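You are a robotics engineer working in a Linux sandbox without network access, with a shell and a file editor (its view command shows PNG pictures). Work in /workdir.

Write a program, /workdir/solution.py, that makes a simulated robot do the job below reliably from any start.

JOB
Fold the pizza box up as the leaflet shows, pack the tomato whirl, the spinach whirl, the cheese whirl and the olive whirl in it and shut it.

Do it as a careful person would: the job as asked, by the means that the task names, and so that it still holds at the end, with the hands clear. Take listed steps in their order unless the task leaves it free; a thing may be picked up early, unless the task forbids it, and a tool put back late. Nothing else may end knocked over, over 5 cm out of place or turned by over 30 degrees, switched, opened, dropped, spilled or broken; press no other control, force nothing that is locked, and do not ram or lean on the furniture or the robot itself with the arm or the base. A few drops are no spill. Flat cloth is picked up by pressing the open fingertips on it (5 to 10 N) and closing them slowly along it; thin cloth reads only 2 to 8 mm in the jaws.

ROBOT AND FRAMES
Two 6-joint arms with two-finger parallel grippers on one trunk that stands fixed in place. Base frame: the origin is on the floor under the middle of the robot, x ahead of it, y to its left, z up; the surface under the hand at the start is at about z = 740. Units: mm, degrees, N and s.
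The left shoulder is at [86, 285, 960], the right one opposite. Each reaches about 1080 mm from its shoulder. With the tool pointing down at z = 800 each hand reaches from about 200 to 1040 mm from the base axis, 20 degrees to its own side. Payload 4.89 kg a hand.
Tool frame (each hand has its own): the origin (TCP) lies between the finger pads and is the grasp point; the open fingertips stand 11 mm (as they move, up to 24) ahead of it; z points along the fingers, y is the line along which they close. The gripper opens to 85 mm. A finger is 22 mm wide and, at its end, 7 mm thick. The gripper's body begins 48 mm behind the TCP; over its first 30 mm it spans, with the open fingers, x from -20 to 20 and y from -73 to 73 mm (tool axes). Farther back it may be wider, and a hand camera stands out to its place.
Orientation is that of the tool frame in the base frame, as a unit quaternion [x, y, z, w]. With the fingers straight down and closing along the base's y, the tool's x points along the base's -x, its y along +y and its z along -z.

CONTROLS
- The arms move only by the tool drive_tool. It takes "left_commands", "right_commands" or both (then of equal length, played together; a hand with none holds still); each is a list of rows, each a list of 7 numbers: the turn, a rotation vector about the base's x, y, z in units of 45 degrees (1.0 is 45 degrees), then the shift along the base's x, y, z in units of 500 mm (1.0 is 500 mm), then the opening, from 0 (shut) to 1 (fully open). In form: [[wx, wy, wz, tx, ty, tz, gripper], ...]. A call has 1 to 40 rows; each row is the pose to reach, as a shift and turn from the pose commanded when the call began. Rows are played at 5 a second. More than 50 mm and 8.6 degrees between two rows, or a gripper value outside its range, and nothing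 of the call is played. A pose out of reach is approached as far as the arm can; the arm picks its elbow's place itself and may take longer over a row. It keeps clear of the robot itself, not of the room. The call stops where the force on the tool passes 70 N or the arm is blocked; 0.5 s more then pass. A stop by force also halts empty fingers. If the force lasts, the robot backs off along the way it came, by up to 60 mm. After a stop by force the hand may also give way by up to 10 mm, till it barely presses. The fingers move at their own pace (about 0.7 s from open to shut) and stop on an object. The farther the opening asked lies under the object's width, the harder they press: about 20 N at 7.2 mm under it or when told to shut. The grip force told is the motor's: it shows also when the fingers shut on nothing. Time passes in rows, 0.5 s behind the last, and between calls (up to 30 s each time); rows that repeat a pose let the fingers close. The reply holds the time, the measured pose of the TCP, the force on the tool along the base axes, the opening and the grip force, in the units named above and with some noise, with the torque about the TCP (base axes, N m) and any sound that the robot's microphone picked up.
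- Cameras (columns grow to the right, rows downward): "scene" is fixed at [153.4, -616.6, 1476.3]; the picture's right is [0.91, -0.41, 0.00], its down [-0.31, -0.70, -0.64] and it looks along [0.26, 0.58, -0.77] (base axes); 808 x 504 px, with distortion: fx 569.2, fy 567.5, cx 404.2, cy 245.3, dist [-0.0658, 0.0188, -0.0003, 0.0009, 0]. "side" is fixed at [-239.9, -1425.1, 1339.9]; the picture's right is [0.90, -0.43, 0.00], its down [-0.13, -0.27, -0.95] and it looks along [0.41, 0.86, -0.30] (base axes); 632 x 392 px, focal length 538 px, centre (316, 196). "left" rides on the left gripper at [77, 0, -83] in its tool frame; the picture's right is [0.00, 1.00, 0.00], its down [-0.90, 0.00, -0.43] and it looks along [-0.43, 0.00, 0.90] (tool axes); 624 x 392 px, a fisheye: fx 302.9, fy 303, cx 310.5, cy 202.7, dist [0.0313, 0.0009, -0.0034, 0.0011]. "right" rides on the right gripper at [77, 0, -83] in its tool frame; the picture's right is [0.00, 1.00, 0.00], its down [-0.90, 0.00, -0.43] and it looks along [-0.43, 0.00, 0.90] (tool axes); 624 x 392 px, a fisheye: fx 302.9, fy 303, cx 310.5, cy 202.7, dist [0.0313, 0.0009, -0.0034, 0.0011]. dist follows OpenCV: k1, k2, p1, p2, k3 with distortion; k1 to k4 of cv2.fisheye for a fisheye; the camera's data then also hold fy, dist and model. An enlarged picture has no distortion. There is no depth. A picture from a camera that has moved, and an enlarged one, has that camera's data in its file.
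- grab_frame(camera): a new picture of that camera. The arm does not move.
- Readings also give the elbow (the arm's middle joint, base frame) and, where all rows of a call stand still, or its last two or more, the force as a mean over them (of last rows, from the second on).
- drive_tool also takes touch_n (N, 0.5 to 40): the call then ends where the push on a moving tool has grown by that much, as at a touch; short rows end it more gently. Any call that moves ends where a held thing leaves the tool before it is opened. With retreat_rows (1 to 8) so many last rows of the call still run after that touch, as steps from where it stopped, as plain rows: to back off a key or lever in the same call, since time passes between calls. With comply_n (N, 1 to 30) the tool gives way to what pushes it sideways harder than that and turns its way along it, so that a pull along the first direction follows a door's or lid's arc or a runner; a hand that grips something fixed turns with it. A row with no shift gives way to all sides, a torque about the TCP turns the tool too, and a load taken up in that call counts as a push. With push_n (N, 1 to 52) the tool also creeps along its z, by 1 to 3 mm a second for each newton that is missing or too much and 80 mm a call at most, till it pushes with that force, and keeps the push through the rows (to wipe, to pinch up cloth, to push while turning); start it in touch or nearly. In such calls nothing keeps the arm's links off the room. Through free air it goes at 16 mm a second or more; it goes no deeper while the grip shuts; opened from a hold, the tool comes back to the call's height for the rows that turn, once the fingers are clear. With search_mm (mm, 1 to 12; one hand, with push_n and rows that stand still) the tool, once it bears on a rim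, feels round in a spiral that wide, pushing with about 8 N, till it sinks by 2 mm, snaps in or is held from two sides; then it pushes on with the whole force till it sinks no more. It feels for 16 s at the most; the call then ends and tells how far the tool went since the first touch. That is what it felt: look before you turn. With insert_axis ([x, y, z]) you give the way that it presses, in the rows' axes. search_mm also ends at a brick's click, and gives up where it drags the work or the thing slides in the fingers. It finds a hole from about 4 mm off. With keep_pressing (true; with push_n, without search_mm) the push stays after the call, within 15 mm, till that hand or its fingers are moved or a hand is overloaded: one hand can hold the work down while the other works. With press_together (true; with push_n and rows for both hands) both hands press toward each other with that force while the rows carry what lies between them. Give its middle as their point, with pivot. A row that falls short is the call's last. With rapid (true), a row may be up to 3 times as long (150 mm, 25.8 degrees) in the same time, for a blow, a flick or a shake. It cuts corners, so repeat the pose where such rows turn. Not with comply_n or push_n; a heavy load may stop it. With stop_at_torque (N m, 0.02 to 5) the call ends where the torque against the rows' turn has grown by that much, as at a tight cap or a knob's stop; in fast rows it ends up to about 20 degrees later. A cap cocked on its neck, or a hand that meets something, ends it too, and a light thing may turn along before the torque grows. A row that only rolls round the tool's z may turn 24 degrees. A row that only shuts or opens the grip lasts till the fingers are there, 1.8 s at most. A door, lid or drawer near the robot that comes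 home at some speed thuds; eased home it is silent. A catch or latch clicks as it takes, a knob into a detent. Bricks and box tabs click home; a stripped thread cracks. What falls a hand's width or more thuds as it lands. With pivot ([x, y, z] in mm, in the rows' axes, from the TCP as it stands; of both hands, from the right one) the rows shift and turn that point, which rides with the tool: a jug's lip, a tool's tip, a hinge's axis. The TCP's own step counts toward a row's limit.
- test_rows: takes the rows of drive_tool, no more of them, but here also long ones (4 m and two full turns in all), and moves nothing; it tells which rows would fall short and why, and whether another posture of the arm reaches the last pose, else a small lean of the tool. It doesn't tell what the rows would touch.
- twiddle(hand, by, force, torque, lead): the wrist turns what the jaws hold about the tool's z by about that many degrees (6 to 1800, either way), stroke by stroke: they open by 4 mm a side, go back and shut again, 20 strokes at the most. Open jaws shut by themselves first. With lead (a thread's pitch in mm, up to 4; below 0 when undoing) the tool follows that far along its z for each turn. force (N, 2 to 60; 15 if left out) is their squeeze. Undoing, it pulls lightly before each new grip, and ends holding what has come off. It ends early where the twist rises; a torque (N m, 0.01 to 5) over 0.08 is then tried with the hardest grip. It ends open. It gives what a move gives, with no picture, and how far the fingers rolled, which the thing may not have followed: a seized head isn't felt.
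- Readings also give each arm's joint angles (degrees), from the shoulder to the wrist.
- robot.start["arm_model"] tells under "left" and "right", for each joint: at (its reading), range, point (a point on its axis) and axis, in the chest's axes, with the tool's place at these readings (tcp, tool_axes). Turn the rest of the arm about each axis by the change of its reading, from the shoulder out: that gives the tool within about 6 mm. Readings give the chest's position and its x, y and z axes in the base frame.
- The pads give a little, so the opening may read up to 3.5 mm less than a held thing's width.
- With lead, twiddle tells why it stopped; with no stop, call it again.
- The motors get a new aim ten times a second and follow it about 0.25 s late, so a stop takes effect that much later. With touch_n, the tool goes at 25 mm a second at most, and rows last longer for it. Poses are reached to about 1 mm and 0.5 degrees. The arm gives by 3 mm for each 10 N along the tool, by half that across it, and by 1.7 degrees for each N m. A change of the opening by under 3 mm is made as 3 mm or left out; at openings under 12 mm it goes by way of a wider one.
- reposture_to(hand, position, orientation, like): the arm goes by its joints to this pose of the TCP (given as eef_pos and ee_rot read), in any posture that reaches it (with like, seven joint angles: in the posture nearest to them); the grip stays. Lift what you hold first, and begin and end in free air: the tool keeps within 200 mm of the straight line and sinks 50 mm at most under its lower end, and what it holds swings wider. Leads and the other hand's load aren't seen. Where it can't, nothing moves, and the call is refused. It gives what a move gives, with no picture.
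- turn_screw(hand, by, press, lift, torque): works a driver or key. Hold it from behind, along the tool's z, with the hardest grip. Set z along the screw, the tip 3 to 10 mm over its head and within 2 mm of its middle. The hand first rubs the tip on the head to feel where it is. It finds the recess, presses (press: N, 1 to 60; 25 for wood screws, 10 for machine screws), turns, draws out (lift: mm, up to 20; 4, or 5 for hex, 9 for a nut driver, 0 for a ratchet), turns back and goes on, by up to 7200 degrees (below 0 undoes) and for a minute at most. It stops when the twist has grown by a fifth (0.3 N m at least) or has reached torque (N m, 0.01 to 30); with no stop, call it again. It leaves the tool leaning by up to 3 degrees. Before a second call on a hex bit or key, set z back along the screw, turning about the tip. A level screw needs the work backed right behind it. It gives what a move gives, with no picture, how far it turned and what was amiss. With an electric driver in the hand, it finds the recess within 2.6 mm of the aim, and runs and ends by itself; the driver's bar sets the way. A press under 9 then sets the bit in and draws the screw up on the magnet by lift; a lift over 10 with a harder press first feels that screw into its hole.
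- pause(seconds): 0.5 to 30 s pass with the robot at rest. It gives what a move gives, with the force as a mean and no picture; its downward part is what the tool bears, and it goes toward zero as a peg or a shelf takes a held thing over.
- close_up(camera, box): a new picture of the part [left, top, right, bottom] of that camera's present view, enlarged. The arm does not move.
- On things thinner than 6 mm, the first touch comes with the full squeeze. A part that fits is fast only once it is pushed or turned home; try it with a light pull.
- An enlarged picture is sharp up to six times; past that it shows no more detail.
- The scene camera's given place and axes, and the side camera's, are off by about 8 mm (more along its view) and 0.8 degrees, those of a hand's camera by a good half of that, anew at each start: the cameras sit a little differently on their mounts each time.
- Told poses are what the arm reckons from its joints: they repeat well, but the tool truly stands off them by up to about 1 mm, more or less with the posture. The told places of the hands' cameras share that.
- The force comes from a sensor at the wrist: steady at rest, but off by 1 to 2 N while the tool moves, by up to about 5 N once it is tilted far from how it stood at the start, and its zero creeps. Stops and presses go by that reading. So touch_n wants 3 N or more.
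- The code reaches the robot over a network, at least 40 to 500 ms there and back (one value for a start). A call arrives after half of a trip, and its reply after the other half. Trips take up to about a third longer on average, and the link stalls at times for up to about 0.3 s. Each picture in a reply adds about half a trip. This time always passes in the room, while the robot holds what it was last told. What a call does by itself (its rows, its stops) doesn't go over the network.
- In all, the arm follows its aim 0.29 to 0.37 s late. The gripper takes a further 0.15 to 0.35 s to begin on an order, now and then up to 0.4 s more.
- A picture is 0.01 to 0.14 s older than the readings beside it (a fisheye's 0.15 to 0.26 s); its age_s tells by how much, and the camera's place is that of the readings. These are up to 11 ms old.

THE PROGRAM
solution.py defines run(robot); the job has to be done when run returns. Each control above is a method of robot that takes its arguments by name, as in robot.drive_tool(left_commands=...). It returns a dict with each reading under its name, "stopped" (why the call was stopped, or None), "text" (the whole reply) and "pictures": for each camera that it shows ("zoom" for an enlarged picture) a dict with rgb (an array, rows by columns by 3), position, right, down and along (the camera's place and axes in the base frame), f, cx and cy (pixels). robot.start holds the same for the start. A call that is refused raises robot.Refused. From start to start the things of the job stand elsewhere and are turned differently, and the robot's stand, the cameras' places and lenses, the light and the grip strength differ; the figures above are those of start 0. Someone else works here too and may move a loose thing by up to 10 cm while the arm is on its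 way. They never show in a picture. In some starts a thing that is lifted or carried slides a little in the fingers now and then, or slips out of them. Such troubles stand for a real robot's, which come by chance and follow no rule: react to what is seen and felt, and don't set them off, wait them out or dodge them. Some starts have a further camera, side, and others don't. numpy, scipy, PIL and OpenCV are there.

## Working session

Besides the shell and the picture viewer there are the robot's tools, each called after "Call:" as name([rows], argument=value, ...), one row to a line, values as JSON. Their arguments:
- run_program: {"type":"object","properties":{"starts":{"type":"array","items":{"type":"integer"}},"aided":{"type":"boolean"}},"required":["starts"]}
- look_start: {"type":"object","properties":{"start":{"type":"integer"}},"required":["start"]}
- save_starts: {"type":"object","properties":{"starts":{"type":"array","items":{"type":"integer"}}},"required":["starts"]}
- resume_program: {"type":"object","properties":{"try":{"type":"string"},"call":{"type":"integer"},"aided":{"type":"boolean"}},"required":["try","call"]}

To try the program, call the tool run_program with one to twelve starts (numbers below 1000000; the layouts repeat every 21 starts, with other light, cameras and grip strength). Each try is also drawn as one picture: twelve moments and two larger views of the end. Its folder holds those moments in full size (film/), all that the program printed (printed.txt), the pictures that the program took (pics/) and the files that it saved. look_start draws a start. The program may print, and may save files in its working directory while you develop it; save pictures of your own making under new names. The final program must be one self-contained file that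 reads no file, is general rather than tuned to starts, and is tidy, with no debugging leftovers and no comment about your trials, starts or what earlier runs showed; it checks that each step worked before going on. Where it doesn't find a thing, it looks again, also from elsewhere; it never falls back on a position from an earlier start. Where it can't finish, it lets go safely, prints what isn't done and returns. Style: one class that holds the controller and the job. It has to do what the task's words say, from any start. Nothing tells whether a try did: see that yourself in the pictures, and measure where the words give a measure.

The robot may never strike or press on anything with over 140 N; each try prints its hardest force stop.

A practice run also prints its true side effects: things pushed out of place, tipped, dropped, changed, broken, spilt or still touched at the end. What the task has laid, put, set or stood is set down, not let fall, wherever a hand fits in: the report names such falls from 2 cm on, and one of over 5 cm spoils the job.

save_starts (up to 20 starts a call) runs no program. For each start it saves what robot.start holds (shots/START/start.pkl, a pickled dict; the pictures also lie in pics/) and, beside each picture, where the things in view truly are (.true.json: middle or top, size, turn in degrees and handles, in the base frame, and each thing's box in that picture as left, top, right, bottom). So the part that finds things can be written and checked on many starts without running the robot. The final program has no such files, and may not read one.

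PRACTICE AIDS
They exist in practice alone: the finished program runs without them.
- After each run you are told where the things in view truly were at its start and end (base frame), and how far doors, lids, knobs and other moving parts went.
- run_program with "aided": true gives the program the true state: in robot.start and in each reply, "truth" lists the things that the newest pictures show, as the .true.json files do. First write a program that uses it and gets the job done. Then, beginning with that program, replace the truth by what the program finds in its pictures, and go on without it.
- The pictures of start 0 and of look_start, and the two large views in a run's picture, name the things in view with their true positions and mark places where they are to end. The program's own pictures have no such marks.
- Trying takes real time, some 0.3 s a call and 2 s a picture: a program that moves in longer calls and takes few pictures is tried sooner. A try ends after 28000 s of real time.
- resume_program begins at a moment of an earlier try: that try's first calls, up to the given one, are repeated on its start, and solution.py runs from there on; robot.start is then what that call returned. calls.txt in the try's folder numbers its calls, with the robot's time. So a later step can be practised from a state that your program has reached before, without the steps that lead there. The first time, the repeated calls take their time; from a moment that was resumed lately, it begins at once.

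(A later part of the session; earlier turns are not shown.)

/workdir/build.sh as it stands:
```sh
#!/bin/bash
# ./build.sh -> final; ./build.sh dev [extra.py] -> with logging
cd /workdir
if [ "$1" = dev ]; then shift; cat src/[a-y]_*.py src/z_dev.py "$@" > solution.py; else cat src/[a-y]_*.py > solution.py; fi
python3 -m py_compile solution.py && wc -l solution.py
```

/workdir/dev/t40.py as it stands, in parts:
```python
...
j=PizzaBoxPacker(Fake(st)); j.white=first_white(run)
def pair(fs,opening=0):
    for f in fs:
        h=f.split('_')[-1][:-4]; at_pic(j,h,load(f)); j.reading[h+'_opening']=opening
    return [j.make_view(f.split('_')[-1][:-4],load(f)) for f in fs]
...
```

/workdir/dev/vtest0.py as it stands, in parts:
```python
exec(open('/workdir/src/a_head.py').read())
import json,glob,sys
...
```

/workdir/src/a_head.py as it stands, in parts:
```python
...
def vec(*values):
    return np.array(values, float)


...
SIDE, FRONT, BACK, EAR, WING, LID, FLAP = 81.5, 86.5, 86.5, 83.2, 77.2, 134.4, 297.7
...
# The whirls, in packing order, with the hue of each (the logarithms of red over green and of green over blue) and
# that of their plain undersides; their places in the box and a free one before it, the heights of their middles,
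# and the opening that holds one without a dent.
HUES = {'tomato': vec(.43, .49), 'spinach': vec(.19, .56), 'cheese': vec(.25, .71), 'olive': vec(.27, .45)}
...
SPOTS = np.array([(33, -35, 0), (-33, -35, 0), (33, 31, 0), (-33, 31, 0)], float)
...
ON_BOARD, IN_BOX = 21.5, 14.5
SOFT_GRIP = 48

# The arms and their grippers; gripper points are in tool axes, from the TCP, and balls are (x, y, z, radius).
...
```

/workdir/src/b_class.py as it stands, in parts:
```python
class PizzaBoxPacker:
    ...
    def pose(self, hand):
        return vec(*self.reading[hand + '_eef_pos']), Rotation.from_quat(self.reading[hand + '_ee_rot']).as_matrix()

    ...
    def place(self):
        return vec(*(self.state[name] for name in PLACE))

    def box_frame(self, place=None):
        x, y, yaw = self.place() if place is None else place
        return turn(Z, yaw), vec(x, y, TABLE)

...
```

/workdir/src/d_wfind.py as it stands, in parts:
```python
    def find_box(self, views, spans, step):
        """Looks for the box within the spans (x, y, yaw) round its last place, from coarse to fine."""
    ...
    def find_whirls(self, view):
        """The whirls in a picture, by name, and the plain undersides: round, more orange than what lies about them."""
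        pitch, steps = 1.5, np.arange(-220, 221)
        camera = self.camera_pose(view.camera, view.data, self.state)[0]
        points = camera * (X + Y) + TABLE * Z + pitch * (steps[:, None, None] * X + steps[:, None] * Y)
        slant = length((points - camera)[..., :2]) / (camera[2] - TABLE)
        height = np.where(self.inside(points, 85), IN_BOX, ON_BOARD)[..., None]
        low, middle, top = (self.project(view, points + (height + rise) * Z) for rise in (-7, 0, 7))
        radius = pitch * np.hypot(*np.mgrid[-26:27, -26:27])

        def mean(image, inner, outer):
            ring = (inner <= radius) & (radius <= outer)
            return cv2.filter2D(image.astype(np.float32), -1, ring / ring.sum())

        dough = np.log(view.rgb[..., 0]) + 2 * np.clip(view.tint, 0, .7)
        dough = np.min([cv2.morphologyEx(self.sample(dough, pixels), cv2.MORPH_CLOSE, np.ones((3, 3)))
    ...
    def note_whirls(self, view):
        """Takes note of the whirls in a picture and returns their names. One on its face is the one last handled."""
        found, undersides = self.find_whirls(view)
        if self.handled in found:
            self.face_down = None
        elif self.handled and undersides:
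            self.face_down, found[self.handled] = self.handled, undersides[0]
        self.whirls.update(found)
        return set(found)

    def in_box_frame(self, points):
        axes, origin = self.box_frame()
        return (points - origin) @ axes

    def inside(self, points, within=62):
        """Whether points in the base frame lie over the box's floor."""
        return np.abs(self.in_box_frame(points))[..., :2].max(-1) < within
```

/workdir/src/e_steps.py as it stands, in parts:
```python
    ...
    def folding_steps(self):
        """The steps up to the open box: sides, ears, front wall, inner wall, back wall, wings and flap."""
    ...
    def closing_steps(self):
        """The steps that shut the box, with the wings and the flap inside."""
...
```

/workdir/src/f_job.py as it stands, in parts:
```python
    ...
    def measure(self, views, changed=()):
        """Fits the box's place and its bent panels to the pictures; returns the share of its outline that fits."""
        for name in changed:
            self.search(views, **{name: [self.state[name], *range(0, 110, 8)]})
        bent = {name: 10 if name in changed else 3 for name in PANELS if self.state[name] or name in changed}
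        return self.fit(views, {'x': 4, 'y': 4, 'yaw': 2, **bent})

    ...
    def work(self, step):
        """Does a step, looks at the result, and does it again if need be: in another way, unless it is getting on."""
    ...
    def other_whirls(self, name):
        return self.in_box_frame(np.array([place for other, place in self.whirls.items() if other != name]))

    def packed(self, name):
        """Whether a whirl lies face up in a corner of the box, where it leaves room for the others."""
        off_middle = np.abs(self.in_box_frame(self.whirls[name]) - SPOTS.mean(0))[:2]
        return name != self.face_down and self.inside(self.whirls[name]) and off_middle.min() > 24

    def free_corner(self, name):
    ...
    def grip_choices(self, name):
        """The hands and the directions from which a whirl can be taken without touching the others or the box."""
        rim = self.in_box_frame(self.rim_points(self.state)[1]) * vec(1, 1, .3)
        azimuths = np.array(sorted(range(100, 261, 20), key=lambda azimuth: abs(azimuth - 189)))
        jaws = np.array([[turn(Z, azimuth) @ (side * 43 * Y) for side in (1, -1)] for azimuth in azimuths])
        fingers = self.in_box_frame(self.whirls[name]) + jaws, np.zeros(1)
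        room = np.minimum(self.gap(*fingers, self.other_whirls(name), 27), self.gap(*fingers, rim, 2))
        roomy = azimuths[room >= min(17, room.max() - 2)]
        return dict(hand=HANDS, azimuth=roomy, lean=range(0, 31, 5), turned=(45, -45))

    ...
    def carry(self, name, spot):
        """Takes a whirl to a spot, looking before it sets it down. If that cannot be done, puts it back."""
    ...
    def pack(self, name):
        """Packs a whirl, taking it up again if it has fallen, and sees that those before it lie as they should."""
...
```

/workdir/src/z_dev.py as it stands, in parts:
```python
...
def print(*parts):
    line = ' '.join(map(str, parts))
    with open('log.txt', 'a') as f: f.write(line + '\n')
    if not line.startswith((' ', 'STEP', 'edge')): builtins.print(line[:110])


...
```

View /workdir/m.png

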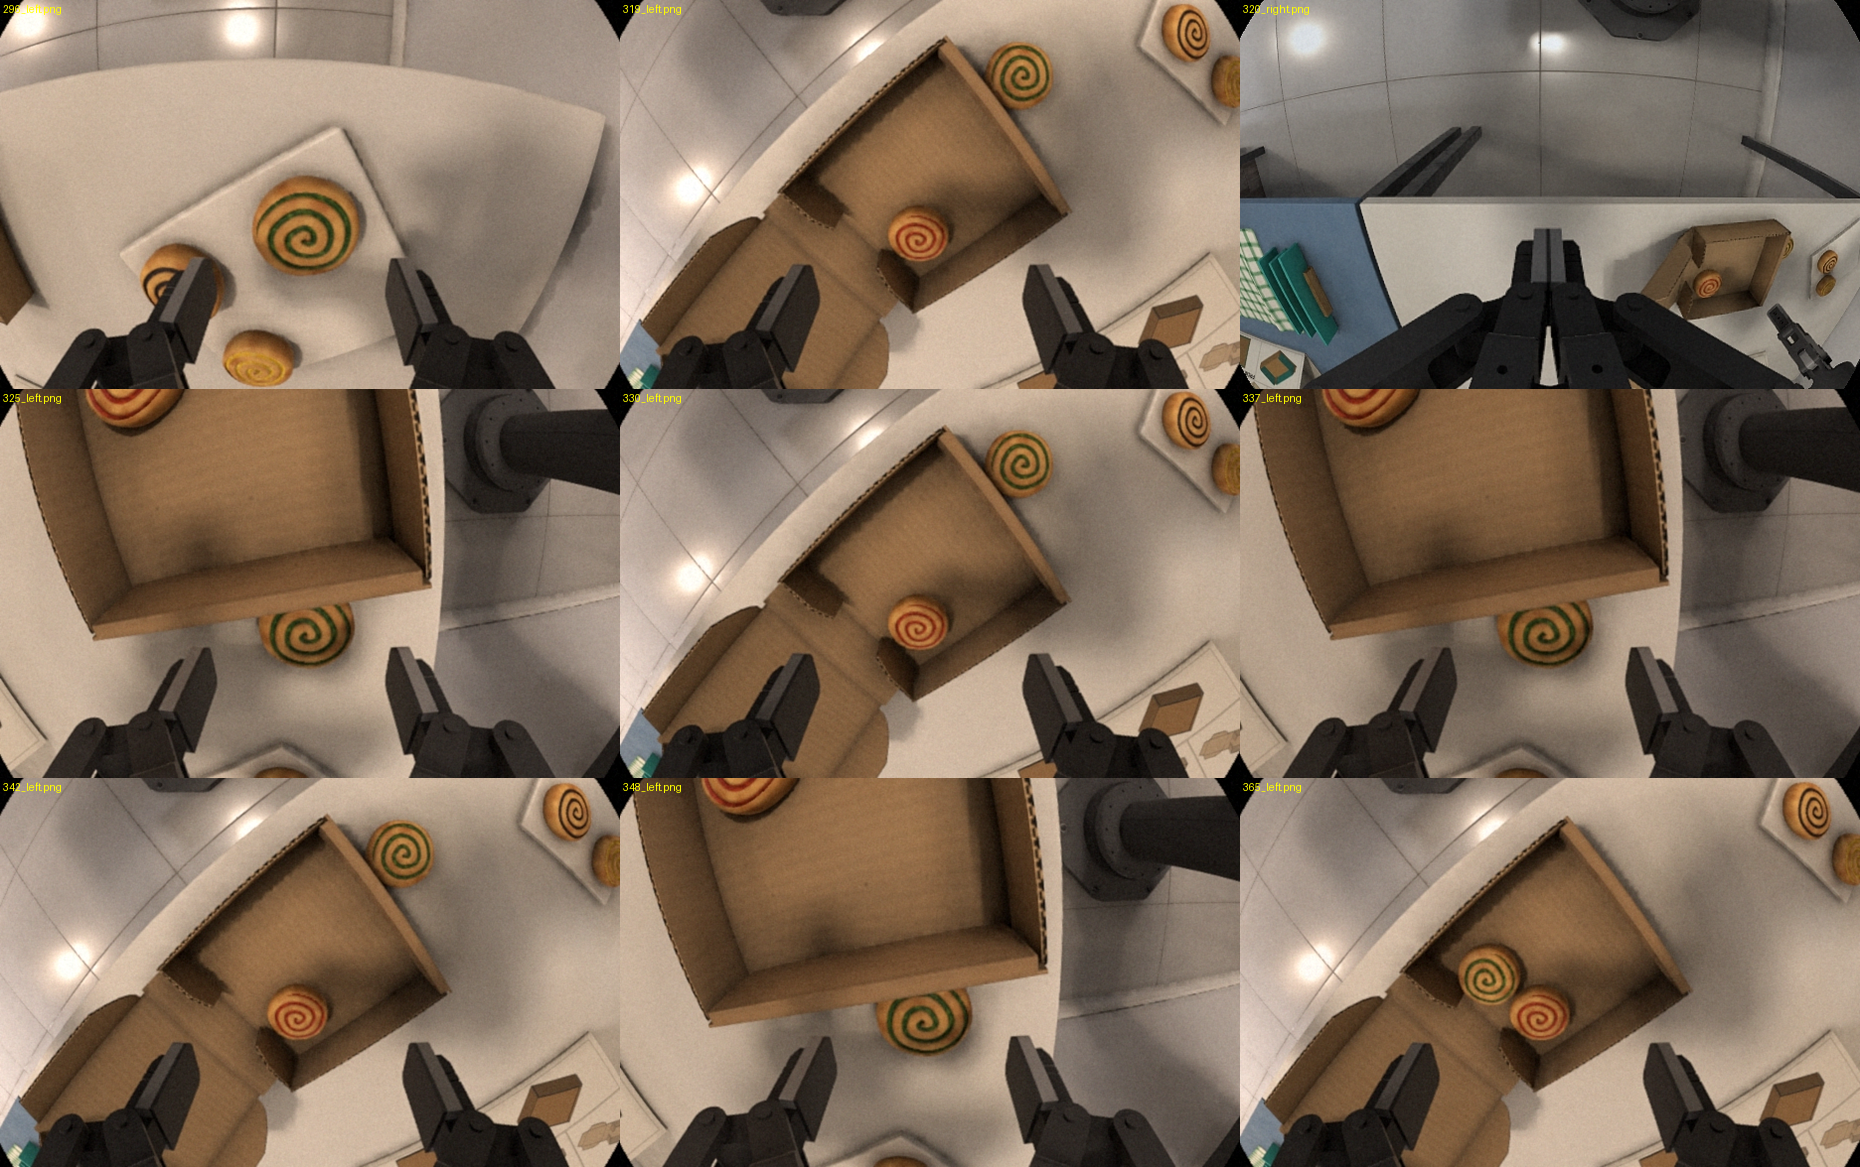

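```bash
cd /workdir; cat > dev/t44.py <<'EOF'
exec(open('/workdir/dev/t40.py').read().split('np.set_printoptions(precision=2)')[0])
for s in j.folding_steps(): j.state.update(s.leaves)
def pr(a,b):
    V=pair([P+a+'_left.png',P+b+'_right.png'],85); return V
V=pair([P+'265_left.png',P+'266_right.png'],40); j.find_box(V,(160,160,30),40); print(j.measure(V),j.place())
for a,b,cs in (('319','320',('323','325')),('330','331',('335','337')),('342','343',('346','348'))):
    V=pr(a,b); print(j.measure(V[:1]),j.place()); j.dbg=[]; print({n:j.in_box_frame(p) for n,p in j.find_whirls(V[0])[0].items()})
    for c in cs:
        v,=pair([P+c+'_left.png'],72); p,R=j.pose('left'); ax,_=j.box_frame(); Rb=ax.T@R
        print(c,j.in_box_frame(p),'z',Rb[:,2]*100,'az',np.degrees(np.arctan2(Rb[1,0],Rb[0,0]))%360,{n:j.in_box_frame(p) for n,p in j.find_whirls(v)[0].items()})
EOF
python dev/t44.py 084_start1070
```

```text
0.9911426040744021 [801.4  53.1 -13.3] {'left': array([1.1, 1. , 0.9], dtype=float32), 'right': array([1. , 1. , 0.9], dtype=float32), 'scene': array([1., 1., 1.], dtype=float32)}
(np.float64(0.0), np.float64(532.8899101983491))
0.9230769230769231 [647.4  -7.4   3. ]
0.9057591623036649 [646.1  -8.7   3.1]
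{'spinach': array([-26.7, 116.9,   0. ]), 'tomato': array([ 35.5, -36.7,   0. ])}
323 [-26.4 116.9  78.6] z [  -0.    -0.1 -100. ] az 259.95632879971527 {'spinach': array([-24.7, 106.2,   0. ])}
325 [-23.8 105.7  79. ] z [   0.1   -0.1 -100. ] az 259.94114409603486 {'spinach': array([-24.7, 105.7,   0. ])}
0.898989898989899 [645.8  -9.8   3.1]
{'spinach': array([-27.2, 118.6,   0. ]), 'tomato': array([ 34.9, -37.9,   0. ])}
335 [-27.  118.3  78.2] z [  -0.2   -0.5 -100. ] az 259.5721014760364 {'spinach': array([-24.3, 107.8,   0. ])}
337 [-24.3 107.1  78.5] z [  -0.1   -0.5 -100. ] az 259.5727359941392 {'spinach': array([-24.2, 105.8,   0. ])}
0.9025641025641026 [646.   -9.5   3. ]
{'spinach': array([-27.7, 118.5,   0. ]), 'tomato': array([ 36.1, -38.1,   0. ])}
346 [-27.7 118.9  78.5] z [   0.2   -0.2 -100. ] az 259.6935399921812 {'spinach': array([-25.2, 108.2,   0. ])}
348 [-25.4 108.4  78.5] z [   0.2   -0.2 -100. ] az 259.7206367606728 {'spinach': array([-25.5, 107. ,   0. ])}
```

```bash
cd /workdir; python - <<'EOF'
p='/workdir/src/d_wfind.py'; s=open(p).read()
def rep(a,b):
    global s
    assert s.count(a)==1,a
    s=s.replace(a,b)
rep('''        height = np.where(self.inside(points, 85), IN_BOX, ON_BOARD)[..., None]
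''','''        height = np.interp(self.off_middle(points), (170, 230), (IN_BOX, ON_BOARD))[..., None]
''')
rep('''        self.whirls.update(found)
        return set(found)
''','''        self.whirls.update({name: self.clear_of_walls(place) for name, place in found.items()})
        return set(found)

    def clear_of_walls(self, place):
        """Where a whirl can lie that is seen at a place: one that a wall partly hides seems too near that wall."""
        middle, off = self.box_frame()[1], self.off_middle(place)
        inner, outer = SIDE - WHIRL_RADIUS, FRONT + WHIRL_RADIUS + 2
        return middle + (place - middle) / off * (inner if off < SIDE else outer) if inner < off < outer else place
''')
rep('''    def inside(self, points, within=62):
        """Whether points in the base frame lie over the box's floor."""
        return np.abs(self.in_box_frame(points))[..., :2].max(-1) < within
''','''    def off_middle(self, points):
        """How far points in the base frame lie from the middle of the box's floor, toward the nearest wall."""
        return np.abs(self.in_box_frame(points))[..., :2].max(-1)

    def inside(self, points):
        return self.off_middle(points) < 62
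''')
open(p,'w').write(s)
p='/workdir/src/a_head.py'; s=open(p).read()
rep('''# that of their plain undersides; their places in the box and a free one before it, the heights of their middles,
# and the opening that holds one without a dent.''','''# that of their plain undersides; their places in the box and a free one before it, the heights of their middles,
# their radius, and the opening that holds one without a dent.''')
rep('''SOFT_GRIP = 48
''','''WHIRL_RADIUS, SOFT_GRIP = 27, 48
''')
open(p,'w').write(s)
p='/workdir/src/f_job.py'; s=open(p).read()
rep('''self.other_whirls(name), 27)''','''self.other_whirls(name), WHIRL_RADIUS)''')
rep('''        off_middle = np.abs(self.in_box_frame(self.whirls[name]) - SPOTS.mean(0))[:2]
        return name != self.face_down and self.inside(self.whirls[name]) and off_middle.min() > 24
''','''        offsets = np.abs(self.in_box_frame(self.whirls[name]) - SPOTS.mean(0))[:2]
        return name != self.face_down and self.inside(self.whirls[name]) and offsets.min() > 24
''')
open(p,'w').write(s)
EOF
grep -n "inside(" src/*.py
cat > dev/k23.py <<'EOF'
def go_on(job):
    old = job.firmly_held
    def fh(hand):
        r = old(hand); print('  held', r, job.reading[hand + '_opening'], job.reading[hand + '_grip_force'], 'z%.0f' % job.pose(hand)[0][2]); return r
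    job.firmly_held = fh
    def again(n):
        print('again', n)
        job.pack(n)
    job.carry('tomato', vec(-27, 122, 0))
    for n in HUES:
        job.pack(n)
        if n in ('cheese', 'olive'): again(n)
    for s in job.closing_steps(): job.work(s)
    print('all done')
EOF
./res.sh dev/k23.py 063_start10:225 063_start0:241 065_start424:252 065_start438:225; grep -h "call" runs/063_start10/calls.txt | head -2; ls runs | tail -3
```

```text
src/d_wfind.py:50:                    & (slant < np.where(self.inside(points), .9, 1.4)))
src/d_wfind.py:63:            if whole and np.median(richness[face]) > .77 and (contrast.max() > .55 or self.inside(centre)):
src/d_wfind.py:97:    def inside(self, points):
src/f_job.py:204:        return name != self.face_down and self.inside(self.whirls[name]) and offsets.min() > 24
1578 solution.py
084_start1066
084_start1067
084_start1070
```

Call:
resume_program(try="063_start10", call=225, aided=true)

```text
start 10: the program ran to its end; ended at 908 s after 218 calls; force stops 0; side effects: none; picture: runs/085_start10/film.png
truly, at the start (base frame, mm): pizza box middle [784.0, -76.0, 741.0], turned 178.0 degrees; tomato whirl middle [630.0, 301.0, 761.0], turned 76.0 degrees; pizza box inside top [783.0, -78.0, 743.0], turned 178.0 degrees; spinach whirl middle [608.0, 217.0, 761.0], turned 146.0 degrees; cheese whirl middle [717.0, 278.0, 761.0], turned -144.0 degrees; olive whirl middle [695.0, 195.0, 761.0], turned -74.0 degrees; pizza box right back ear middle [675.0, -183.0, 741.0], turned to 0.0 degrees (shut 90.0, open 0.0); pizza box right side middle [678.0, -73.0, 741.0], turned to 0.0 degrees (shut 90.0, open 0.0); cooling board middle [662.0, 248.0, 745.0], turned 76.0 degrees; pizza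 box right lid wing middle [682.0, -292.0, 741.0], turned to 0.0 degrees (shut 90.0, open 0.0); pizza box right front ear middle [681.0, 40.0, 741.0], turned to -0.0 degrees (shut 90.0, open 0.0); pizza box back wall middle [780.0, -187.0, 741.0], turned to -0.0 degrees (shut 90.0, open 0.0); pizza box lid middle [777.0, -292.0, 741.0], turned to 0.0 degrees (shut 90.0, open 0.0); pizza box front wall middle [787.0, 35.0, 741.0], turned to -0.0 degrees (shut 90.0, open 0.0); pizza box inner wall middle [788.0, 89.0, 741.0], turned to 0.0 degrees (shut 90.0, open 0.0); pizza box wall top middle [787.0, 62.0, 741.0], turned to -0.0 degrees (shut 90.0, open 0.0)
truly, at the end (base frame, mm): pizza box middle [594.0, -84.0, 741.0], turned -174.0 degrees; tomato whirl middle [634.0, -116.0, 754.0], turned -90.0 degrees; pizza box inside top [594.0, -86.0, 743.0], turned -174.0 degrees; spinach whirl middle [565.0, -122.0, 754.0], turned 1.0 degrees; cheese whirl middle [625.0, -49.0, 754.0], turned 87.0 degrees; olive whirl middle [557.0, -54.0, 754.0], turned 155.0 degrees; pizza box wall top middle [586.0, -1.0, 790.0], turned to 90.3 degrees (shut 90.0, open 0.0); pizza box back wall middle [603.0, -170.0, 766.0], turned to 90.7 degrees (shut 90.0, open 0.0); pizza box right back ear middle [548.0, -170.0, 766.0], turned to 95.5 degrees (shut 90.0, open 0.0); pizza box left back ear middle [657.0, -160.0, 766.0], turned to 94.2 degrees (shut 90.0, open 0.0); pizza box lid middle [595.0, -89.0, 786.0], turned to 91.7 degrees (shut 90.0, open 0.0); pizza box inner wall middle [586.0, -5.0, 766.0], turned to 88.9 degrees (shut 90.0, open 0.0); pizza box front wall middle [586.0, 2.0, 766.0], turned to 89.4 degrees (shut 90.0, open 0.0); pizza box lid flap middle [587.0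, -9.0, 763.0], turned to 91.5 degrees (shut 90.0, open 0.0); pizza box right front ear middle [534.0, -7.0, 766.0], turned to 89.6 degrees (shut 90.0, open 0.0); pizza box left front ear middle [638.0, 4.0, 766.0], turned to 89.6 degrees (shut 90.0, open 0.0)
truly, parts that move: pizza box right back ear turns from 90 (shut) to 0 (open) degrees: 0 at the start, -28.3 to 163.5 on the way, 95.5 at the end; pizza box right side turns from 90 (shut) to 0 (open) degrees: 0 at the start, 0 to 146.9 on the way, 89.7 at the end; pizza box right lid wing turns from 90 (shut) to 0 (open) degrees: 0 at the start, 0 to 104.1 on the way, 87.8 at the end; pizza box right front ear turns from 90 (shut) to 0 (open) degrees: -0 at the start, -28.4 to 147.8 on the way, 89.6 at the end; pizza box back wall turns from 90 (shut) to 0 (open) degrees: -0 at the start, -1.3 to 90.7 on the way, 90.7 at the end; pizza box lid turns from 90 (shut) to 0 (open) degrees: 0 at the start, -4.4 to 91.7 on the way, 91.7 at the end; pizza box front wall turns from 90 (shut) to 0 (open) degrees: -0 at the start, -0 to 90.6 on the way, 89.4 at the end; pizza box inner wall turns from 90 (shut) to 0 (open) degrees: 0 at the start, 0 to 108.7 on the way, 88.9 at the end
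spinach whirl: it does not stay in the fingers
again cheese
again olive
all done
```

```bash
cd /workdir; grep -E "held|whirls#|STEP|>>|again" runs/085_start10/log.txt | cut -c1-170 | head -130
```

```text
STEP tomato #225 hand=left azimuth=180 lean=0 turned=45 t0
 whirls#229 tomato [-0.4 -1.5] cheese [-0.4 -1. ] spinach [ 0.6 -0. ]
 whirls#231 tomato [ 0.9 -2.1] cheese [-0.6 -1.6] spinach [ 0.4 -0.6]
  held True 48.6 1.9 z773
  held True 48.6 2.0 z829
  held True 48.6 1.6 z828
  held True 48.6 1.8 z828
   >> stopped in row 13 (left hand): the force on the tool changed by as much as was asked; the commanded pose now lies on the row's line, as far along as the tool got
  held True 48.6 1.6 z770
STEP tomato #246 hand=left azimuth=260 lean=0 turned=45 t580
 whirls#249 tomato [ 0.3 -2.8]
 whirls#251 tomato [ 0.1 -2.7]
   >> stopped in row 6 (left hand): the held thing left the tool; the commanded pose is now the measured one
  held True 48.6 1.3 z773
  held True 48.6 1.8 z773
  held True 48.6 0.8 z829
  held True 48.6 1.0 z828
  held True 48.6 1.7 z828
   >> stopped in row 13 (left hand): the force on the tool changed by as much as was asked; the commanded pose now lies on the row's line, as far along as the tool got
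  held True 47.5 1.9 z768
 whirls#273 olive [ 0.9 -0.3] tomato [-1.1 -3.3]
STEP spinach #273 hand=left azimuth=180 lean=0 turned=45 t625
 whirls#276 spinach [ 1.1 -1.1] olive [-0.4 -3.1]
 whirls#278 spinach [ 0.4 -1.6] olive [ 0.4 -3.6]
  held True 47.1 2.8 z774
  held True 47.1 2.5 z829
   >> stopped in row 12 (left hand): the held thing left the tool; the commanded pose is now the measured one
  held False 48.6 0.0 z828
  held False 48.6 0.0 z828
 whirls#301 olive [ 1.1 -1.3] tomato [-0.9 -2.8] spinach [-0.9 -0.3]
STEP spinach #301 hand=left azimuth=240 lean=0 turned=45 t664
 whirls#304 spinach [0.3 0.1] tomato [ 0.3 -0.9]
 whirls#306 spinach [-0.1 -1.2] tomato [-0.1 -2.2]
  held True 48.6 2.7 z773
  held True 48.6 1.8 z829
  held True 48.6 1.7 z828
  held True 48.6 1.7 z828
   >> stopped in row 13 (left hand): the force on the tool changed by as much as was asked; the commanded pose now lies on the row's line, as far along as the tool got
  held True 48.6 1.6 z771
 whirls#324 olive [-0.3 -0.8] tomato [-0.8 -2.3] spinach [-0.8 -2.3]
STEP cheese #324 hand=left azimuth=180 lean=0 turned=45 t702
 whirls#327 cheese [-0.7 -1.5] olive [-1.2 -1. ]
 whirls#329 cheese [ 0.7 -1.5] olive [-1.3 -1. ]
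   >> stopped in row 6 (left hand): the held thing left the tool; the commanded pose is now the measured one
  held True 49.0 1.4 z773
  held True 49.0 1.7 z773
  held True 49.0 1.3 z829
  held True 49.0 1.3 z828
  held True 49.0 1.1 z828
  held True 49.0 1.6 z766
 whirls#349 cheese [ 0.6 -0.7] olive [ 1.1 -1.7] tomato [ 0.6 -3.2] spinach [-0.9 -1.7]
again cheese
STEP cheese #349 hand=left azimuth=220 lean=0 turned=45 t741
 whirls#352 cheese [1.  1.1] tomato [ 1.  -1.4]
 whirls#354 cheese [ 0.5 -0.5] tomato [ 0.5 -1.5]
  held True 49.0 2.1 z774
  held True 48.6 1.2 z829
  held True 48.6 1.3 z828
  held True 48.6 2.2 z828
   >> stopped in row 13 (left hand): the force on the tool changed by as much as was asked; the commanded pose now lies on the row's line, as far along as the tool got
  held True 48.6 1.9 z773
 whirls#372 cheese [-0.6 -2.2] tomato [-0.6 -2.2] olive [-0.1 -2.2] spinach [-0.6 -2.2]
STEP olive #372 hand=left azimuth=180 lean=0 turned=45 t777
 whirls#375 olive [ 0.  -2.4]
 whirls#377 olive [ 0.  -2.4]
   >> stopped in row 6 (left hand): the held thing left the tool; the commanded pose is now the measured one
  held True 48.6 1.4 z772
  held True 48.6 1.5 z773
  held True 48.6 2.2 z828
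  held True 48.6 1.3 z828
  held True 48.6 1.7 z828
  held True 48.6 1.6 z767
 whirls#397 cheese [ 0.8 -1.6] olive [-1.2 -2.1] tomato [-0.7 -3.1] spinach [-0.7 -1.6]
again olive
STEP olive #397 hand=left azimuth=220 lean=0 turned=45 t815
 whirls#400 olive [-0.3  0.9] tomato [ 0.2 -1.6] spinach [ 1.7 -0.1]
 whirls#402 olive [-0.2  0.3] tomato [-1.2 -0.7] spinach [ 1.8 -0.7] cheese [-2.7 14.3]
  held True 46.7 2.4 z773
  held True 46.7 2.1 z829
  held True 46.7 2.0 z827
  held True 46.7 2.5 z827
   >> stopped in row 13 (left hand): the force on the tool changed by as much as was asked; the commanded pose now lies on the row's line, as far along as the tool got
  held True 46.7 2.5 z772
 whirls#420 cheese [ 0.2 -2.4] olive [ 0.7 -1.9] tomato [ 0.2 -2.4] spinach [ 0.2 -2.4]
STEP wings in #420 far=right lean=24 t851
STEP lid shut #431 lean=0 overhang=6.5 t878
```

```bash
cd /workdir; ./build.sh; awk 'length>120' solution.py; python -m pyflakes solution.py 2>&1 | head; mkdir -p snap/src_086; cp src/* snap/src_086/; cp solution.py snap/final_086.py
```

```text
1433 solution.py
python3.13: No module named pyflakes
```

Call:
run_program(starts=[1061,1060])

```text
start 1061: the program ran to its end; ended at 844 s after 379 calls; force stops 0; side effects: none; picture: runs/086_start1061/film.png
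truly, at the start (base frame, mm): pizza box middle [622.0, -404.0, 741.0], turned 131.0 degrees; tomato whirl middle [823.0, -160.0, 761.0], turned 160.0 degrees; pizza box inside top [621.0, -405.0, 743.0], turned 131.0 degrees; spinach whirl middle [904.0, -190.0, 761.0], turned -130.0 degrees; cheese whirl middle [854.0, -76.0, 761.0], turned -60.0 degrees; olive whirl middle [935.0, -105.0, 761.0], turned 10.0 degrees; pizza box back wall middle [539.0, -477.0, 741.0], turned to -0.0 degrees (shut 90.0, open 0.0); pizza box left back ear middle [609.0, -556.0, 741.0], turned to 0.0 degrees (shut 90.0, open 0.0); pizza box left side middle [692.0, -483.0, 741.0], turned to 0.0 degrees (shut 90.0, open 0.0); pizza box right back ear middle [470.0, -397.0, 741.0], turned to 0.0 degrees (shut 90.0, open 0.0); pizza box lid middle [460.0, -547.0, 741.0], turned to 0.0 degrees (shut 90.0, open 0.0); pizza box right side middle [553.0, -324.0, 741.0], turned to 0.0 degrees (shut 90.0, open 0.0); pizza box left lid wing middle [521.0, -620.0, 741.0], turned to 0.0 degrees (shut 90.0, open 0.0); pizza box right lid wing middle [395.0, -477.0, 741.0], turned to 0.0 degrees (shut 90.0, open 0.0); pizza box front wall middle [706.0, -330.0, 741.0], turned to -0.0 degrees (shut 90.0, open 0.0); pizza box left front ear middle [777.0, -409.0, 741.0], turned to -0.0 degrees (shut 90.0, open 0.0)
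truly, at the end (base frame, mm): pizza box middle [571.0, -306.0, 741.0], turned 144.0 degrees; tomato whirl middle [579.0, -352.0, 754.0], turned -155.0 degrees; pizza box inside top [570.0, -308.0, 743.0], turned 144.0 degrees; spinach whirl middle [526.0, -312.0, 754.0], turned -83.0 degrees; cheese whirl middle [618.0, -298.0, 754.0], turned -12.0 degrees; olive whirl middle [562.0, -259.0, 754.0], turned 37.0 degrees; pizza box right back ear middle [479.0, -339.0, 766.0], turned to 94.3 degrees (shut 90.0, open 0.0); pizza box right lid wing middle [507.0, -262.0, 767.0], turned to 87.8 degrees (shut 90.0, open 0.0); pizza box lid middle [568.0, -310.0, 786.0], turned to 92.0 degrees (shut 90.0, open 0.0); pizza box back wall middle [520.0, -376.0, 766.0], turned to 90.3 degrees (shut 90.0, open 0.0); pizza box right side middle [505.0, -258.0, 766.0], turned to 89.6 degrees (shut 90.0, open 0.0); pizza box left back ear middle [568.0, -403.0, 766.0], turned to 96.8 degrees (shut 90.0, open 0.0); pizza box wall top middle [621.0, -239.0, 790.0], turned to 89.9 degrees (shut 90.0, open 0.0); pizza box right front ear middle [579.0, -208.0, 766.0], turned to 89.6 degrees (shut 90.0, open 0.0); pizza box left lid wing middle [632.0, -354.0, 767.0], turned to 87.8 degrees (shut 90.0, open 0.0); pizza box lid flap middle [616.0, -245.0, 763.0], turned to 90.3 degrees (shut 90.0, open 0.0)
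truly, parts that move: pizza box back wall turns from 90 (shut) to 0 (open) degrees: -0 at the start, -0.3 to 90.7 on the way, 90.3 at the end; pizza box left back ear turns from 90 (shut) to 0 (open) degrees: 0 at the start, -27.9 to 166.2 on the way, 96.8 at the end; pizza box left side turns from 90 (shut) to 0 (open) degrees: 0 at the start, 0 to 146.6 on the way, 89.7 at the end; pizza box right back ear turns from 90 (shut) to 0 (open) degrees: 0 at the start, -28.9 to 161.8 on the way, 94.3 at the end; pizza box lid turns from 90 (shut) to 0 (open) degrees: 0 at the start, -4.8 to 92 on the way, 92 at the end; pizza box right side turns from 90 (shut) to 0 (open) degrees: 0 at the start, 0 to 147 on the way, 89.6 at the end; pizza box left lid wing turns from 90 (shut) to 0 (open) degrees: 0 at the start, 0 to 102.7 on the way, 87.8 at the end; pizza box right lid wing turns from 90 (shut) to 0 (open) degrees: 0 at the start, 0 to 107.6 on the way, 87.8 at the end
The box is folded, packed and shut.

start 1060: the program ran to its end; ended at 683 s after 342 calls; force stops 0; side effects: none; picture: runs/086_start1060/film.png
truly, at the start (base frame, mm): pizza box middle [784.0, -76.0, 741.0], turned 178.0 degrees; tomato whirl middle [630.0, 301.0, 761.0], turned 76.0 degrees; pizza box inside top [783.0, -78.0, 743.0], turned 178.0 degrees; spinach whirl middle [608.0, 217.0, 761.0], turned 146.0 degrees; cheese whirl middle [717.0, 278.0, 761.0], turned -144.0 degrees; olive whirl middle [695.0, 195.0, 761.0], turned -74.0 degrees; pizza box right back ear middle [675.0, -183.0, 741.0], turned to 0.0 degrees (shut 90.0, open 0.0); pizza box right side middle [678.0, -73.0, 741.0], turned to 0.0 degrees (shut 90.0, open 0.0); pizza box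 back wall middle [780.0, -187.0, 741.0], turned to -0.0 degrees (shut 90.0, open 0.0); pizza box right lid wing middle [682.0, -292.0, 741.0], turned to 0.0 degrees (shut 90.0, open 0.0); cooling board middle [662.0, 248.0, 745.0], turned 76.0 degrees; pizza box right front ear middle [681.0, 40.0, 741.0], turned to -0.0 degrees (shut 90.0, open 0.0); pizza box lid middle [777.0, -292.0, 741.0], turned to 0.0 degrees (shut 90.0, open 0.0); pizza box front wall middle [787.0, 35.0, 741.0], turned to -0.0 degrees (shut 90.0, open 0.0); pizza box wall top middle [787.0, 62.0, 741.0], turned to -0.0 degrees (shut 90.0, open 0.0); pizza box left back ear middle [886.0, -189.0, 741.0], turned to 0.0 degrees (shut 90.0, open 0.0)
truly, at the end (base frame, mm): pizza box middle [593.0, -86.0, 741.0], turned -176.0 degrees; tomato whirl middle [629.0, -116.0, 754.0], turned 30.0 degrees; pizza box inside top [593.0, -88.0, 743.0], turned -176.0 degrees; spinach whirl middle [562.0, -121.0, 754.0], turned 95.0 degrees; cheese whirl middle [623.0, -51.0, 754.0], turned 170.0 degrees; olive whirl middle [559.0, -58.0, 754.0], turned -119.0 degrees; pizza box right back ear middle [545.0, -171.0, 766.0], turned to 95.1 degrees (shut 90.0, open 0.0); pizza box back wall middle [600.0, -172.0, 766.0], turned to 90.7 degrees (shut 90.0, open 0.0); pizza box right lid wing middle [516.0, -94.0, 767.0], turned to 87.8 degrees (shut 90.0, open 0.0); pizza box right side middle [512.0, -92.0, 766.0], turned to 89.6 degrees (shut 90.0, open 0.0); pizza box lid middle [593.0, -90.0, 786.0], turned to 91.7 degrees (shut 90.0, open 0.0); cooling board middle [662.0, 248.0, 745.0], turned 76.0 degrees; pizza box left back ear middle [654.0, -162.0, 766.0], turned to 94.9 degrees (shut 90.0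, open 0.0); pizza box right front ear middle [534.0, -7.0, 766.0], turned to 89.6 degrees (shut 90.0, open 0.0); pizza box wall top middle [586.0, -3.0, 790.0], turned to 90.2 degrees (shut 90.0, open 0.0); pizza box left lid wing middle [671.0, -82.0, 767.0], turned to 87.8 degrees (shut 90.0, open 0.0)
truly, parts that move: pizza box right back ear turns from 90 (shut) to 0 (open) degrees: 0 at the start, -28.4 to 163 on the way, 95.1 at the end; pizza box right side turns from 90 (shut) to 0 (open) degrees: 0 at the start, 0 to 146.9 on the way, 89.6 at the end; pizza box back wall turns from 90 (shut) to 0 (open) degrees: -0 at the start, -1 to 90.7 on the way, 90.7 at the end; pizza box right lid wing turns from 90 (shut) to 0 (open) degrees: 0 at the start, 0 to 102.1 on the way, 87.8 at the end; pizza box right front ear turns from 90 (shut) to 0 (open) degrees: -0 at the start, -28.4 to 147.8 on the way, 89.6 at the end; pizza box lid turns from 90 (shut) to 0 (open) degrees: 0 at the start, -4.2 to 91.7 on the way, 91.7 at the end; pizza box front wall turns from 90 (shut) to 0 (open) degrees: -0 at the start, -0.1 to 90.6 on the way, 89.4 at the end; pizza box wall top turns from 90 (shut) to 0 (open) degrees: -0 at the start, -0 to 96.5 on the way, 90.2 at the end
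The box is folded, packed and shut.
```

Call:
run_program(starts=[1271,1267,1270,1280,1261,1264,1265,1268,1273,1275,1278,1269])

```text
start 1271: the program ran to its end; ended at 760 s after 356 calls; force stops 0; side effects: none; picture: runs/087_start1271/film.png
truly, at the start (base frame, mm): pizza box middle [622.0, -404.0, 741.0], turned 131.0 degrees; tomato whirl middle [823.0, -160.0, 761.0], turned 160.0 degrees; pizza box inside top [621.0, -405.0, 743.0], turned 131.0 degrees; spinach whirl middle [904.0, -190.0, 761.0], turned -130.0 degrees; cheese whirl middle [854.0, -76.0, 761.0], turned -60.0 degrees; olive whirl middle [935.0, -105.0, 761.0], turned 10.0 degrees; pizza box right back ear middle [470.0, -397.0, 741.0], turned to 0.0 degrees (shut 90.0, open 0.0); pizza box right lid wing middle [395.0, -477.0, 741.0], turned to 0.0 degrees (shut 90.0, open 0.0); pizza box back wall middle [539.0, -477.0, 741.0], turned to -0.0 degrees (shut 90.0, open 0.0); pizza box right side middle [553.0, -324.0, 741.0], turned to 0.0 degrees (shut 90.0, open 0.0); pizza box lid middle [460.0, -547.0, 741.0], turned to 0.0 degrees (shut 90.0, open 0.0); pizza box lid flap middle [384.0, -613.0, 741.0], turned to 0.0 degrees (shut 90.0, open 0.0); pizza box left back ear middle [609.0, -556.0, 741.0], turned to 0.0 degrees (shut 90.0, open 0.0); pizza box left lid wing middle [521.0, -620.0, 741.0], turned to 0.0 degrees (shut 90.0, open 0.0); pizza box right front ear middle [637.0, -250.0, 741.0], turned to -0.0 degrees (shut 90.0, open 0.0); pizza box left side middle [692.0, -483.0, 741.0], turned to 0.0 degrees (shut 90.0, open 0.0)
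truly, at the end (base frame, mm): pizza box middle [571.0, -306.0, 741.0], turned 140.0 degrees; tomato whirl middle [578.0, -351.0, 754.0], turned -156.0 degrees; pizza box inside top [570.0, -307.0, 743.0], turned 140.0 degrees; spinach whirl middle [526.0, -309.0, 754.0], turned -85.0 degrees; cheese whirl middle [618.0, -301.0, 754.0], turned -14.0 degrees; olive whirl middle [568.0, -258.0, 754.0], turned 40.0 degrees; pizza box right back ear middle [477.0, -332.0, 766.0], turned to 95.9 degrees (shut 90.0, open 0.0); pizza box back wall middle [516.0, -372.0, 766.0], turned to 90.7 degrees (shut 90.0, open 0.0); pizza box lid middle [568.0, -309.0, 786.0], turned to 91.6 degrees (shut 90.0, open 0.0); pizza box right lid wing middle [510.0, -257.0, 767.0], turned to 87.8 degrees (shut 90.0, open 0.0); pizza box right side middle [508.0, -253.0, 766.0], turned to 89.7 degrees (shut 90.0, open 0.0); pizza box left back ear middle [562.0, -402.0, 766.0], turned to 97.3 degrees (shut 90.0, open 0.0); pizza box wall top middle [625.0, -241.0, 790.0], turned to 89.7 degrees (shut 90.0, open 0.0); pizza box right front ear middle [584.0, -208.0, 766.0], turned to 89.6 degrees (shut 90.0, open 0.0); pizza box left lid wing middle [630.0, -357.0, 767.0], turned to 87.8 degrees (shut 90.0, open 0.0); pizza box left side middle [634.0, -358.0, 766.0], turned to 89.7 degrees (shut 90.0, open 0.0)
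truly, parts that move: pizza box right back ear turns from 90 (shut) to 0 (open) degrees: 0 at the start, -28.4 to 163.6 on the way, 95.9 at the end; pizza box right lid wing turns from 90 (shut) to 0 (open) degrees: 0 at the start, 0 to 102.4 on the way, 87.8 at the end; pizza box back wall turns from 90 (shut) to 0 (open) degrees: -0 at the start, -0.6 to 90.7 on the way, 90.7 at the end; pizza box right side turns from 90 (shut) to 0 (open) degrees: 0 at the start, 0 to 146.9 on the way, 89.7 at the end; pizza box lid turns from 90 (shut) to 0 (open) degrees: 0 at the start, -4.8 to 91.6 on the way, 91.6 at the end; pizza box lid flap turns from 90 (shut) to 0 (open) degrees: 0 at the start, 0 to 154.6 on the way, 91 at the end; pizza box left back ear turns from 90 (shut) to 0 (open) degrees: 0 at the start, -27.9 to 168.6 on the way, 97.3 at the end; pizza box left lid wing turns from 90 (shut) to 0 (open) degrees: 0 at the start, 0 to 102.3 on the way, 87.8 at the end
The box is folded, packed and shut.

start 1267: the program ran to its end; ended at 713 s after 352 calls; force stops 0; side effects: none; picture: runs/087_start1267/film.png
truly, at the start (base frame, mm): pizza box middle [703.0, -394.0, 741.0], turned 155.0 degrees; tomato whirl middle [935.0, -159.0, 761.0], turned -77.0 degrees; pizza box inside top [702.0, -396.0, 743.0], turned 155.0 degrees; spinach whirl middle [915.0, -75.0, 761.0], turned -7.0 degrees; cheese whirl middle [847.0, -180.0, 761.0], turned 63.0 degrees; olive whirl middle [827.0, -96.0, 761.0], turned 133.0 degrees; pizza box right back ear middle [560.0, -449.0, 741.0], turned to 0.0 degrees (shut 90.0, open 0.0); pizza box right side middle [607.0, -349.0, 741.0], turned to 0.0 degrees (shut 90.0, open 0.0); pizza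 box right lid wing middle [522.0, -552.0, 741.0], turned to 0.0 degrees (shut 90.0, open 0.0); pizza box back wall middle [655.0, -495.0, 741.0], turned to -0.0 degrees (shut 90.0, open 0.0); pizza box right front ear middle [655.0, -248.0, 741.0], turned to -0.0 degrees (shut 90.0, open 0.0); pizza box lid middle [610.0, -590.0, 741.0], turned to 0.0 degrees (shut 90.0, open 0.0); pizza box front wall middle [750.0, -294.0, 741.0], turned to -0.0 degrees (shut 90.0, open 0.0); pizza box left back ear middle [751.0, -539.0, 741.0], turned to 0.0 degrees (shut 90.0, open 0.0); pizza box wall top middle [762.0, -270.0, 741.0], turned to -0.0 degrees (shut 90.0, open 0.0); pizza box left side middle [798.0, -440.0, 741.0], turned to 0.0 degrees (shut 90.0, open 0.0)
truly, at the end (base frame, mm): pizza box middle [589.0, -287.0, 741.0], turned 145.0 degrees; tomato whirl middle [597.0, -333.0, 754.0], turned -33.0 degrees; pizza box inside top [588.0, -288.0, 743.0], turned 145.0 degrees; spinach whirl middle [542.0, -295.0, 754.0], turned 21.0 degrees; cheese whirl middle [634.0, -278.0, 754.0], turned 110.0 degrees; olive whirl middle [582.0, -240.0, 754.0], turned 178.0 degrees; pizza box right back ear middle [498.0, -322.0, 766.0], turned to 94.5 degrees (shut 90.0, open 0.0); pizza box back wall middle [540.0, -358.0, 766.0], turned to 90.6 degrees (shut 90.0, open 0.0); pizza box right lid wing middle [524.0, -244.0, 767.0], turned to 87.8 degrees (shut 90.0, open 0.0); pizza box right side middle [522.0, -240.0, 766.0], turned to 89.6 degrees (shut 90.0, open 0.0); pizza box lid middle [586.0, -291.0, 786.0], turned to 91.7 degrees (shut 90.0, open 0.0); pizza box left back ear middle [588.0, -384.0, 766.0], turned to 96.3 degrees (shut 90.0, open 0.0); pizza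 box wall top middle [636.0, -218.0, 790.0], turned to 89.7 degrees (shut 90.0, open 0.0); pizza box right front ear middle [593.0, -189.0, 766.0], turned to 89.6 degrees (shut 90.0, open 0.0); pizza box left lid wing middle [651.0, -333.0, 767.0], turned to 87.8 degrees (shut 90.0, open 0.0); pizza box left side middle [656.0, -334.0, 766.0], turned to 89.7 degrees (shut 90.0, open 0.0)
truly, parts that move: pizza box right back ear turns from 90 (shut) to 0 (open) degrees: 0 at the start, -30 to 161.7 on the way, 94.5 at the end; pizza box right side turns from 90 (shut) to 0 (open) degrees: 0 at the start, 0 to 147.2 on the way, 89.6 at the end; pizza box right lid wing turns from 90 (shut) to 0 (open) degrees: 0 at the start, 0 to 106.8 on the way, 87.8 at the end; pizza box back wall turns from 90 (shut) to 0 (open) degrees: -0 at the start, -0.3 to 90.7 on the way, 90.6 at the end; pizza box right front ear turns from 90 (shut) to 0 (open) degrees: -0 at the start, -30 to 144.8 on the way, 89.6 at the end; pizza box lid turns from 90 (shut) to 0 (open) degrees: 0 at the start, -5.6 to 91.7 on the way, 91.7 at the end; pizza box front wall turns from 90 (shut) to 0 (open) degrees: -0 at the start, -0.1 to 90.6 on the way, 89.4 at the end; pizza box left back ear turns from 90 (shut) to 0 (open) degrees: 0 at the start, -27.9 to 164.7 on the way, 96.3 at the end
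The box is folded, packed and shut.

start 1270: the program ran to its end; ended at 707 s after 348 calls; force stops 0; side effects: none; picture: runs/087_start1270/film.png
truly, at the start (base frame, mm): pizza box middle [784.0, -76.0, 741.0], turned 178.0 degrees; tomato whirl middle [630.0, 301.0, 761.0], turned 76.0 degrees; pizza box inside top [783.0, -78.0, 743.0], turned 178.0 degrees; spinach whirl middle [608.0, 217.0, 761.0], turned 146.0 degrees; cheese whirl middle [717.0, 278.0, 761.0], turned -144.0 degrees; olive whirl middle [695.0, 195.0, 761.0], turned -74.0 degrees; pizza box right back ear middle [675.0, -183.0, 741.0], turned to 0.0 degrees (shut 90.0, open 0.0); pizza box right lid wing middle [682.0, -292.0, 741.0], turned to 0.0 degrees (shut 90.0, open 0.0); pizza box right side middle [678.0, -73.0, 741.0], turned to 0.0 degrees (shut 90.0, open 0.0); pizza box back wall middle [780.0, -187.0, 741.0], turned to -0.0 degrees (shut 90.0, open 0.0); pizza box lid middle [777.0, -292.0, 741.0], turned to 0.0 degrees (shut 90.0, open 0.0); pizza box lid flap middle [775.0, -393.0, 741.0], turned to 0.0 degrees (shut 90.0, open 0.0); pizza box left back ear middle [886.0, -189.0, 741.0], turned to 0.0 degrees (shut 90.0, open 0.0); pizza box right front ear middle [681.0, 40.0, 741.0], turned to -0.0 degrees (shut 90.0, open 0.0); pizza box left lid wing middle [873.0, -298.0, 741.0], turned to 0.0 degrees (shut 90.0, open 0.0); cooling board middle [662.0, 248.0, 745.0], turned 76.0 degrees
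truly, at the end (base frame, mm): pizza box middle [593.0, -88.0, 741.0], turned -176.0 degrees; tomato whirl middle [629.0, -119.0, 754.0], turned 32.0 degrees; pizza box inside top [593.0, -89.0, 743.0], turned -176.0 degrees; spinach whirl middle [563.0, -123.0, 754.0], turned 100.0 degrees; cheese whirl middle [625.0, -53.0, 754.0], turned 171.0 degrees; olive whirl middle [558.0, -58.0, 754.0], turned -118.0 degrees; pizza box right back ear middle [545.0, -173.0, 766.0], turned to 94.7 degrees (shut 90.0, open 0.0); pizza box back wall middle [600.0, -174.0, 766.0], turned to 90.7 degrees (shut 90.0, open 0.0); pizza box right lid wing middle [516.0, -96.0, 767.0], turned to 87.8 degrees (shut 90.0, open 0.0); pizza box right side middle [512.0, -94.0, 766.0], turned to 89.6 degrees (shut 90.0, open 0.0); pizza box lid middle [593.0, -92.0, 786.0], turned to 91.7 degrees (shut 90.0, open 0.0); cooling board middle [662.0, 248.0, 745.0], turned 76.0 degrees; pizza box left back ear middle [654.0, -164.0, 766.0], turned to 95.0 degrees (shut 90.0, open 0.0); pizza box right front ear middle [534.0, -9.0, 766.0], turned to 89.6 degrees (shut 90.0, open 0.0); pizza box wall top middle [587.0, -4.0, 790.0], turned to 89.5 degrees (shut 90.0, open 0.0); pizza box left lid wing middle [671.0, -84.0, 767.0], turned to 87.8 degrees (shut 90.0, open 0.0)
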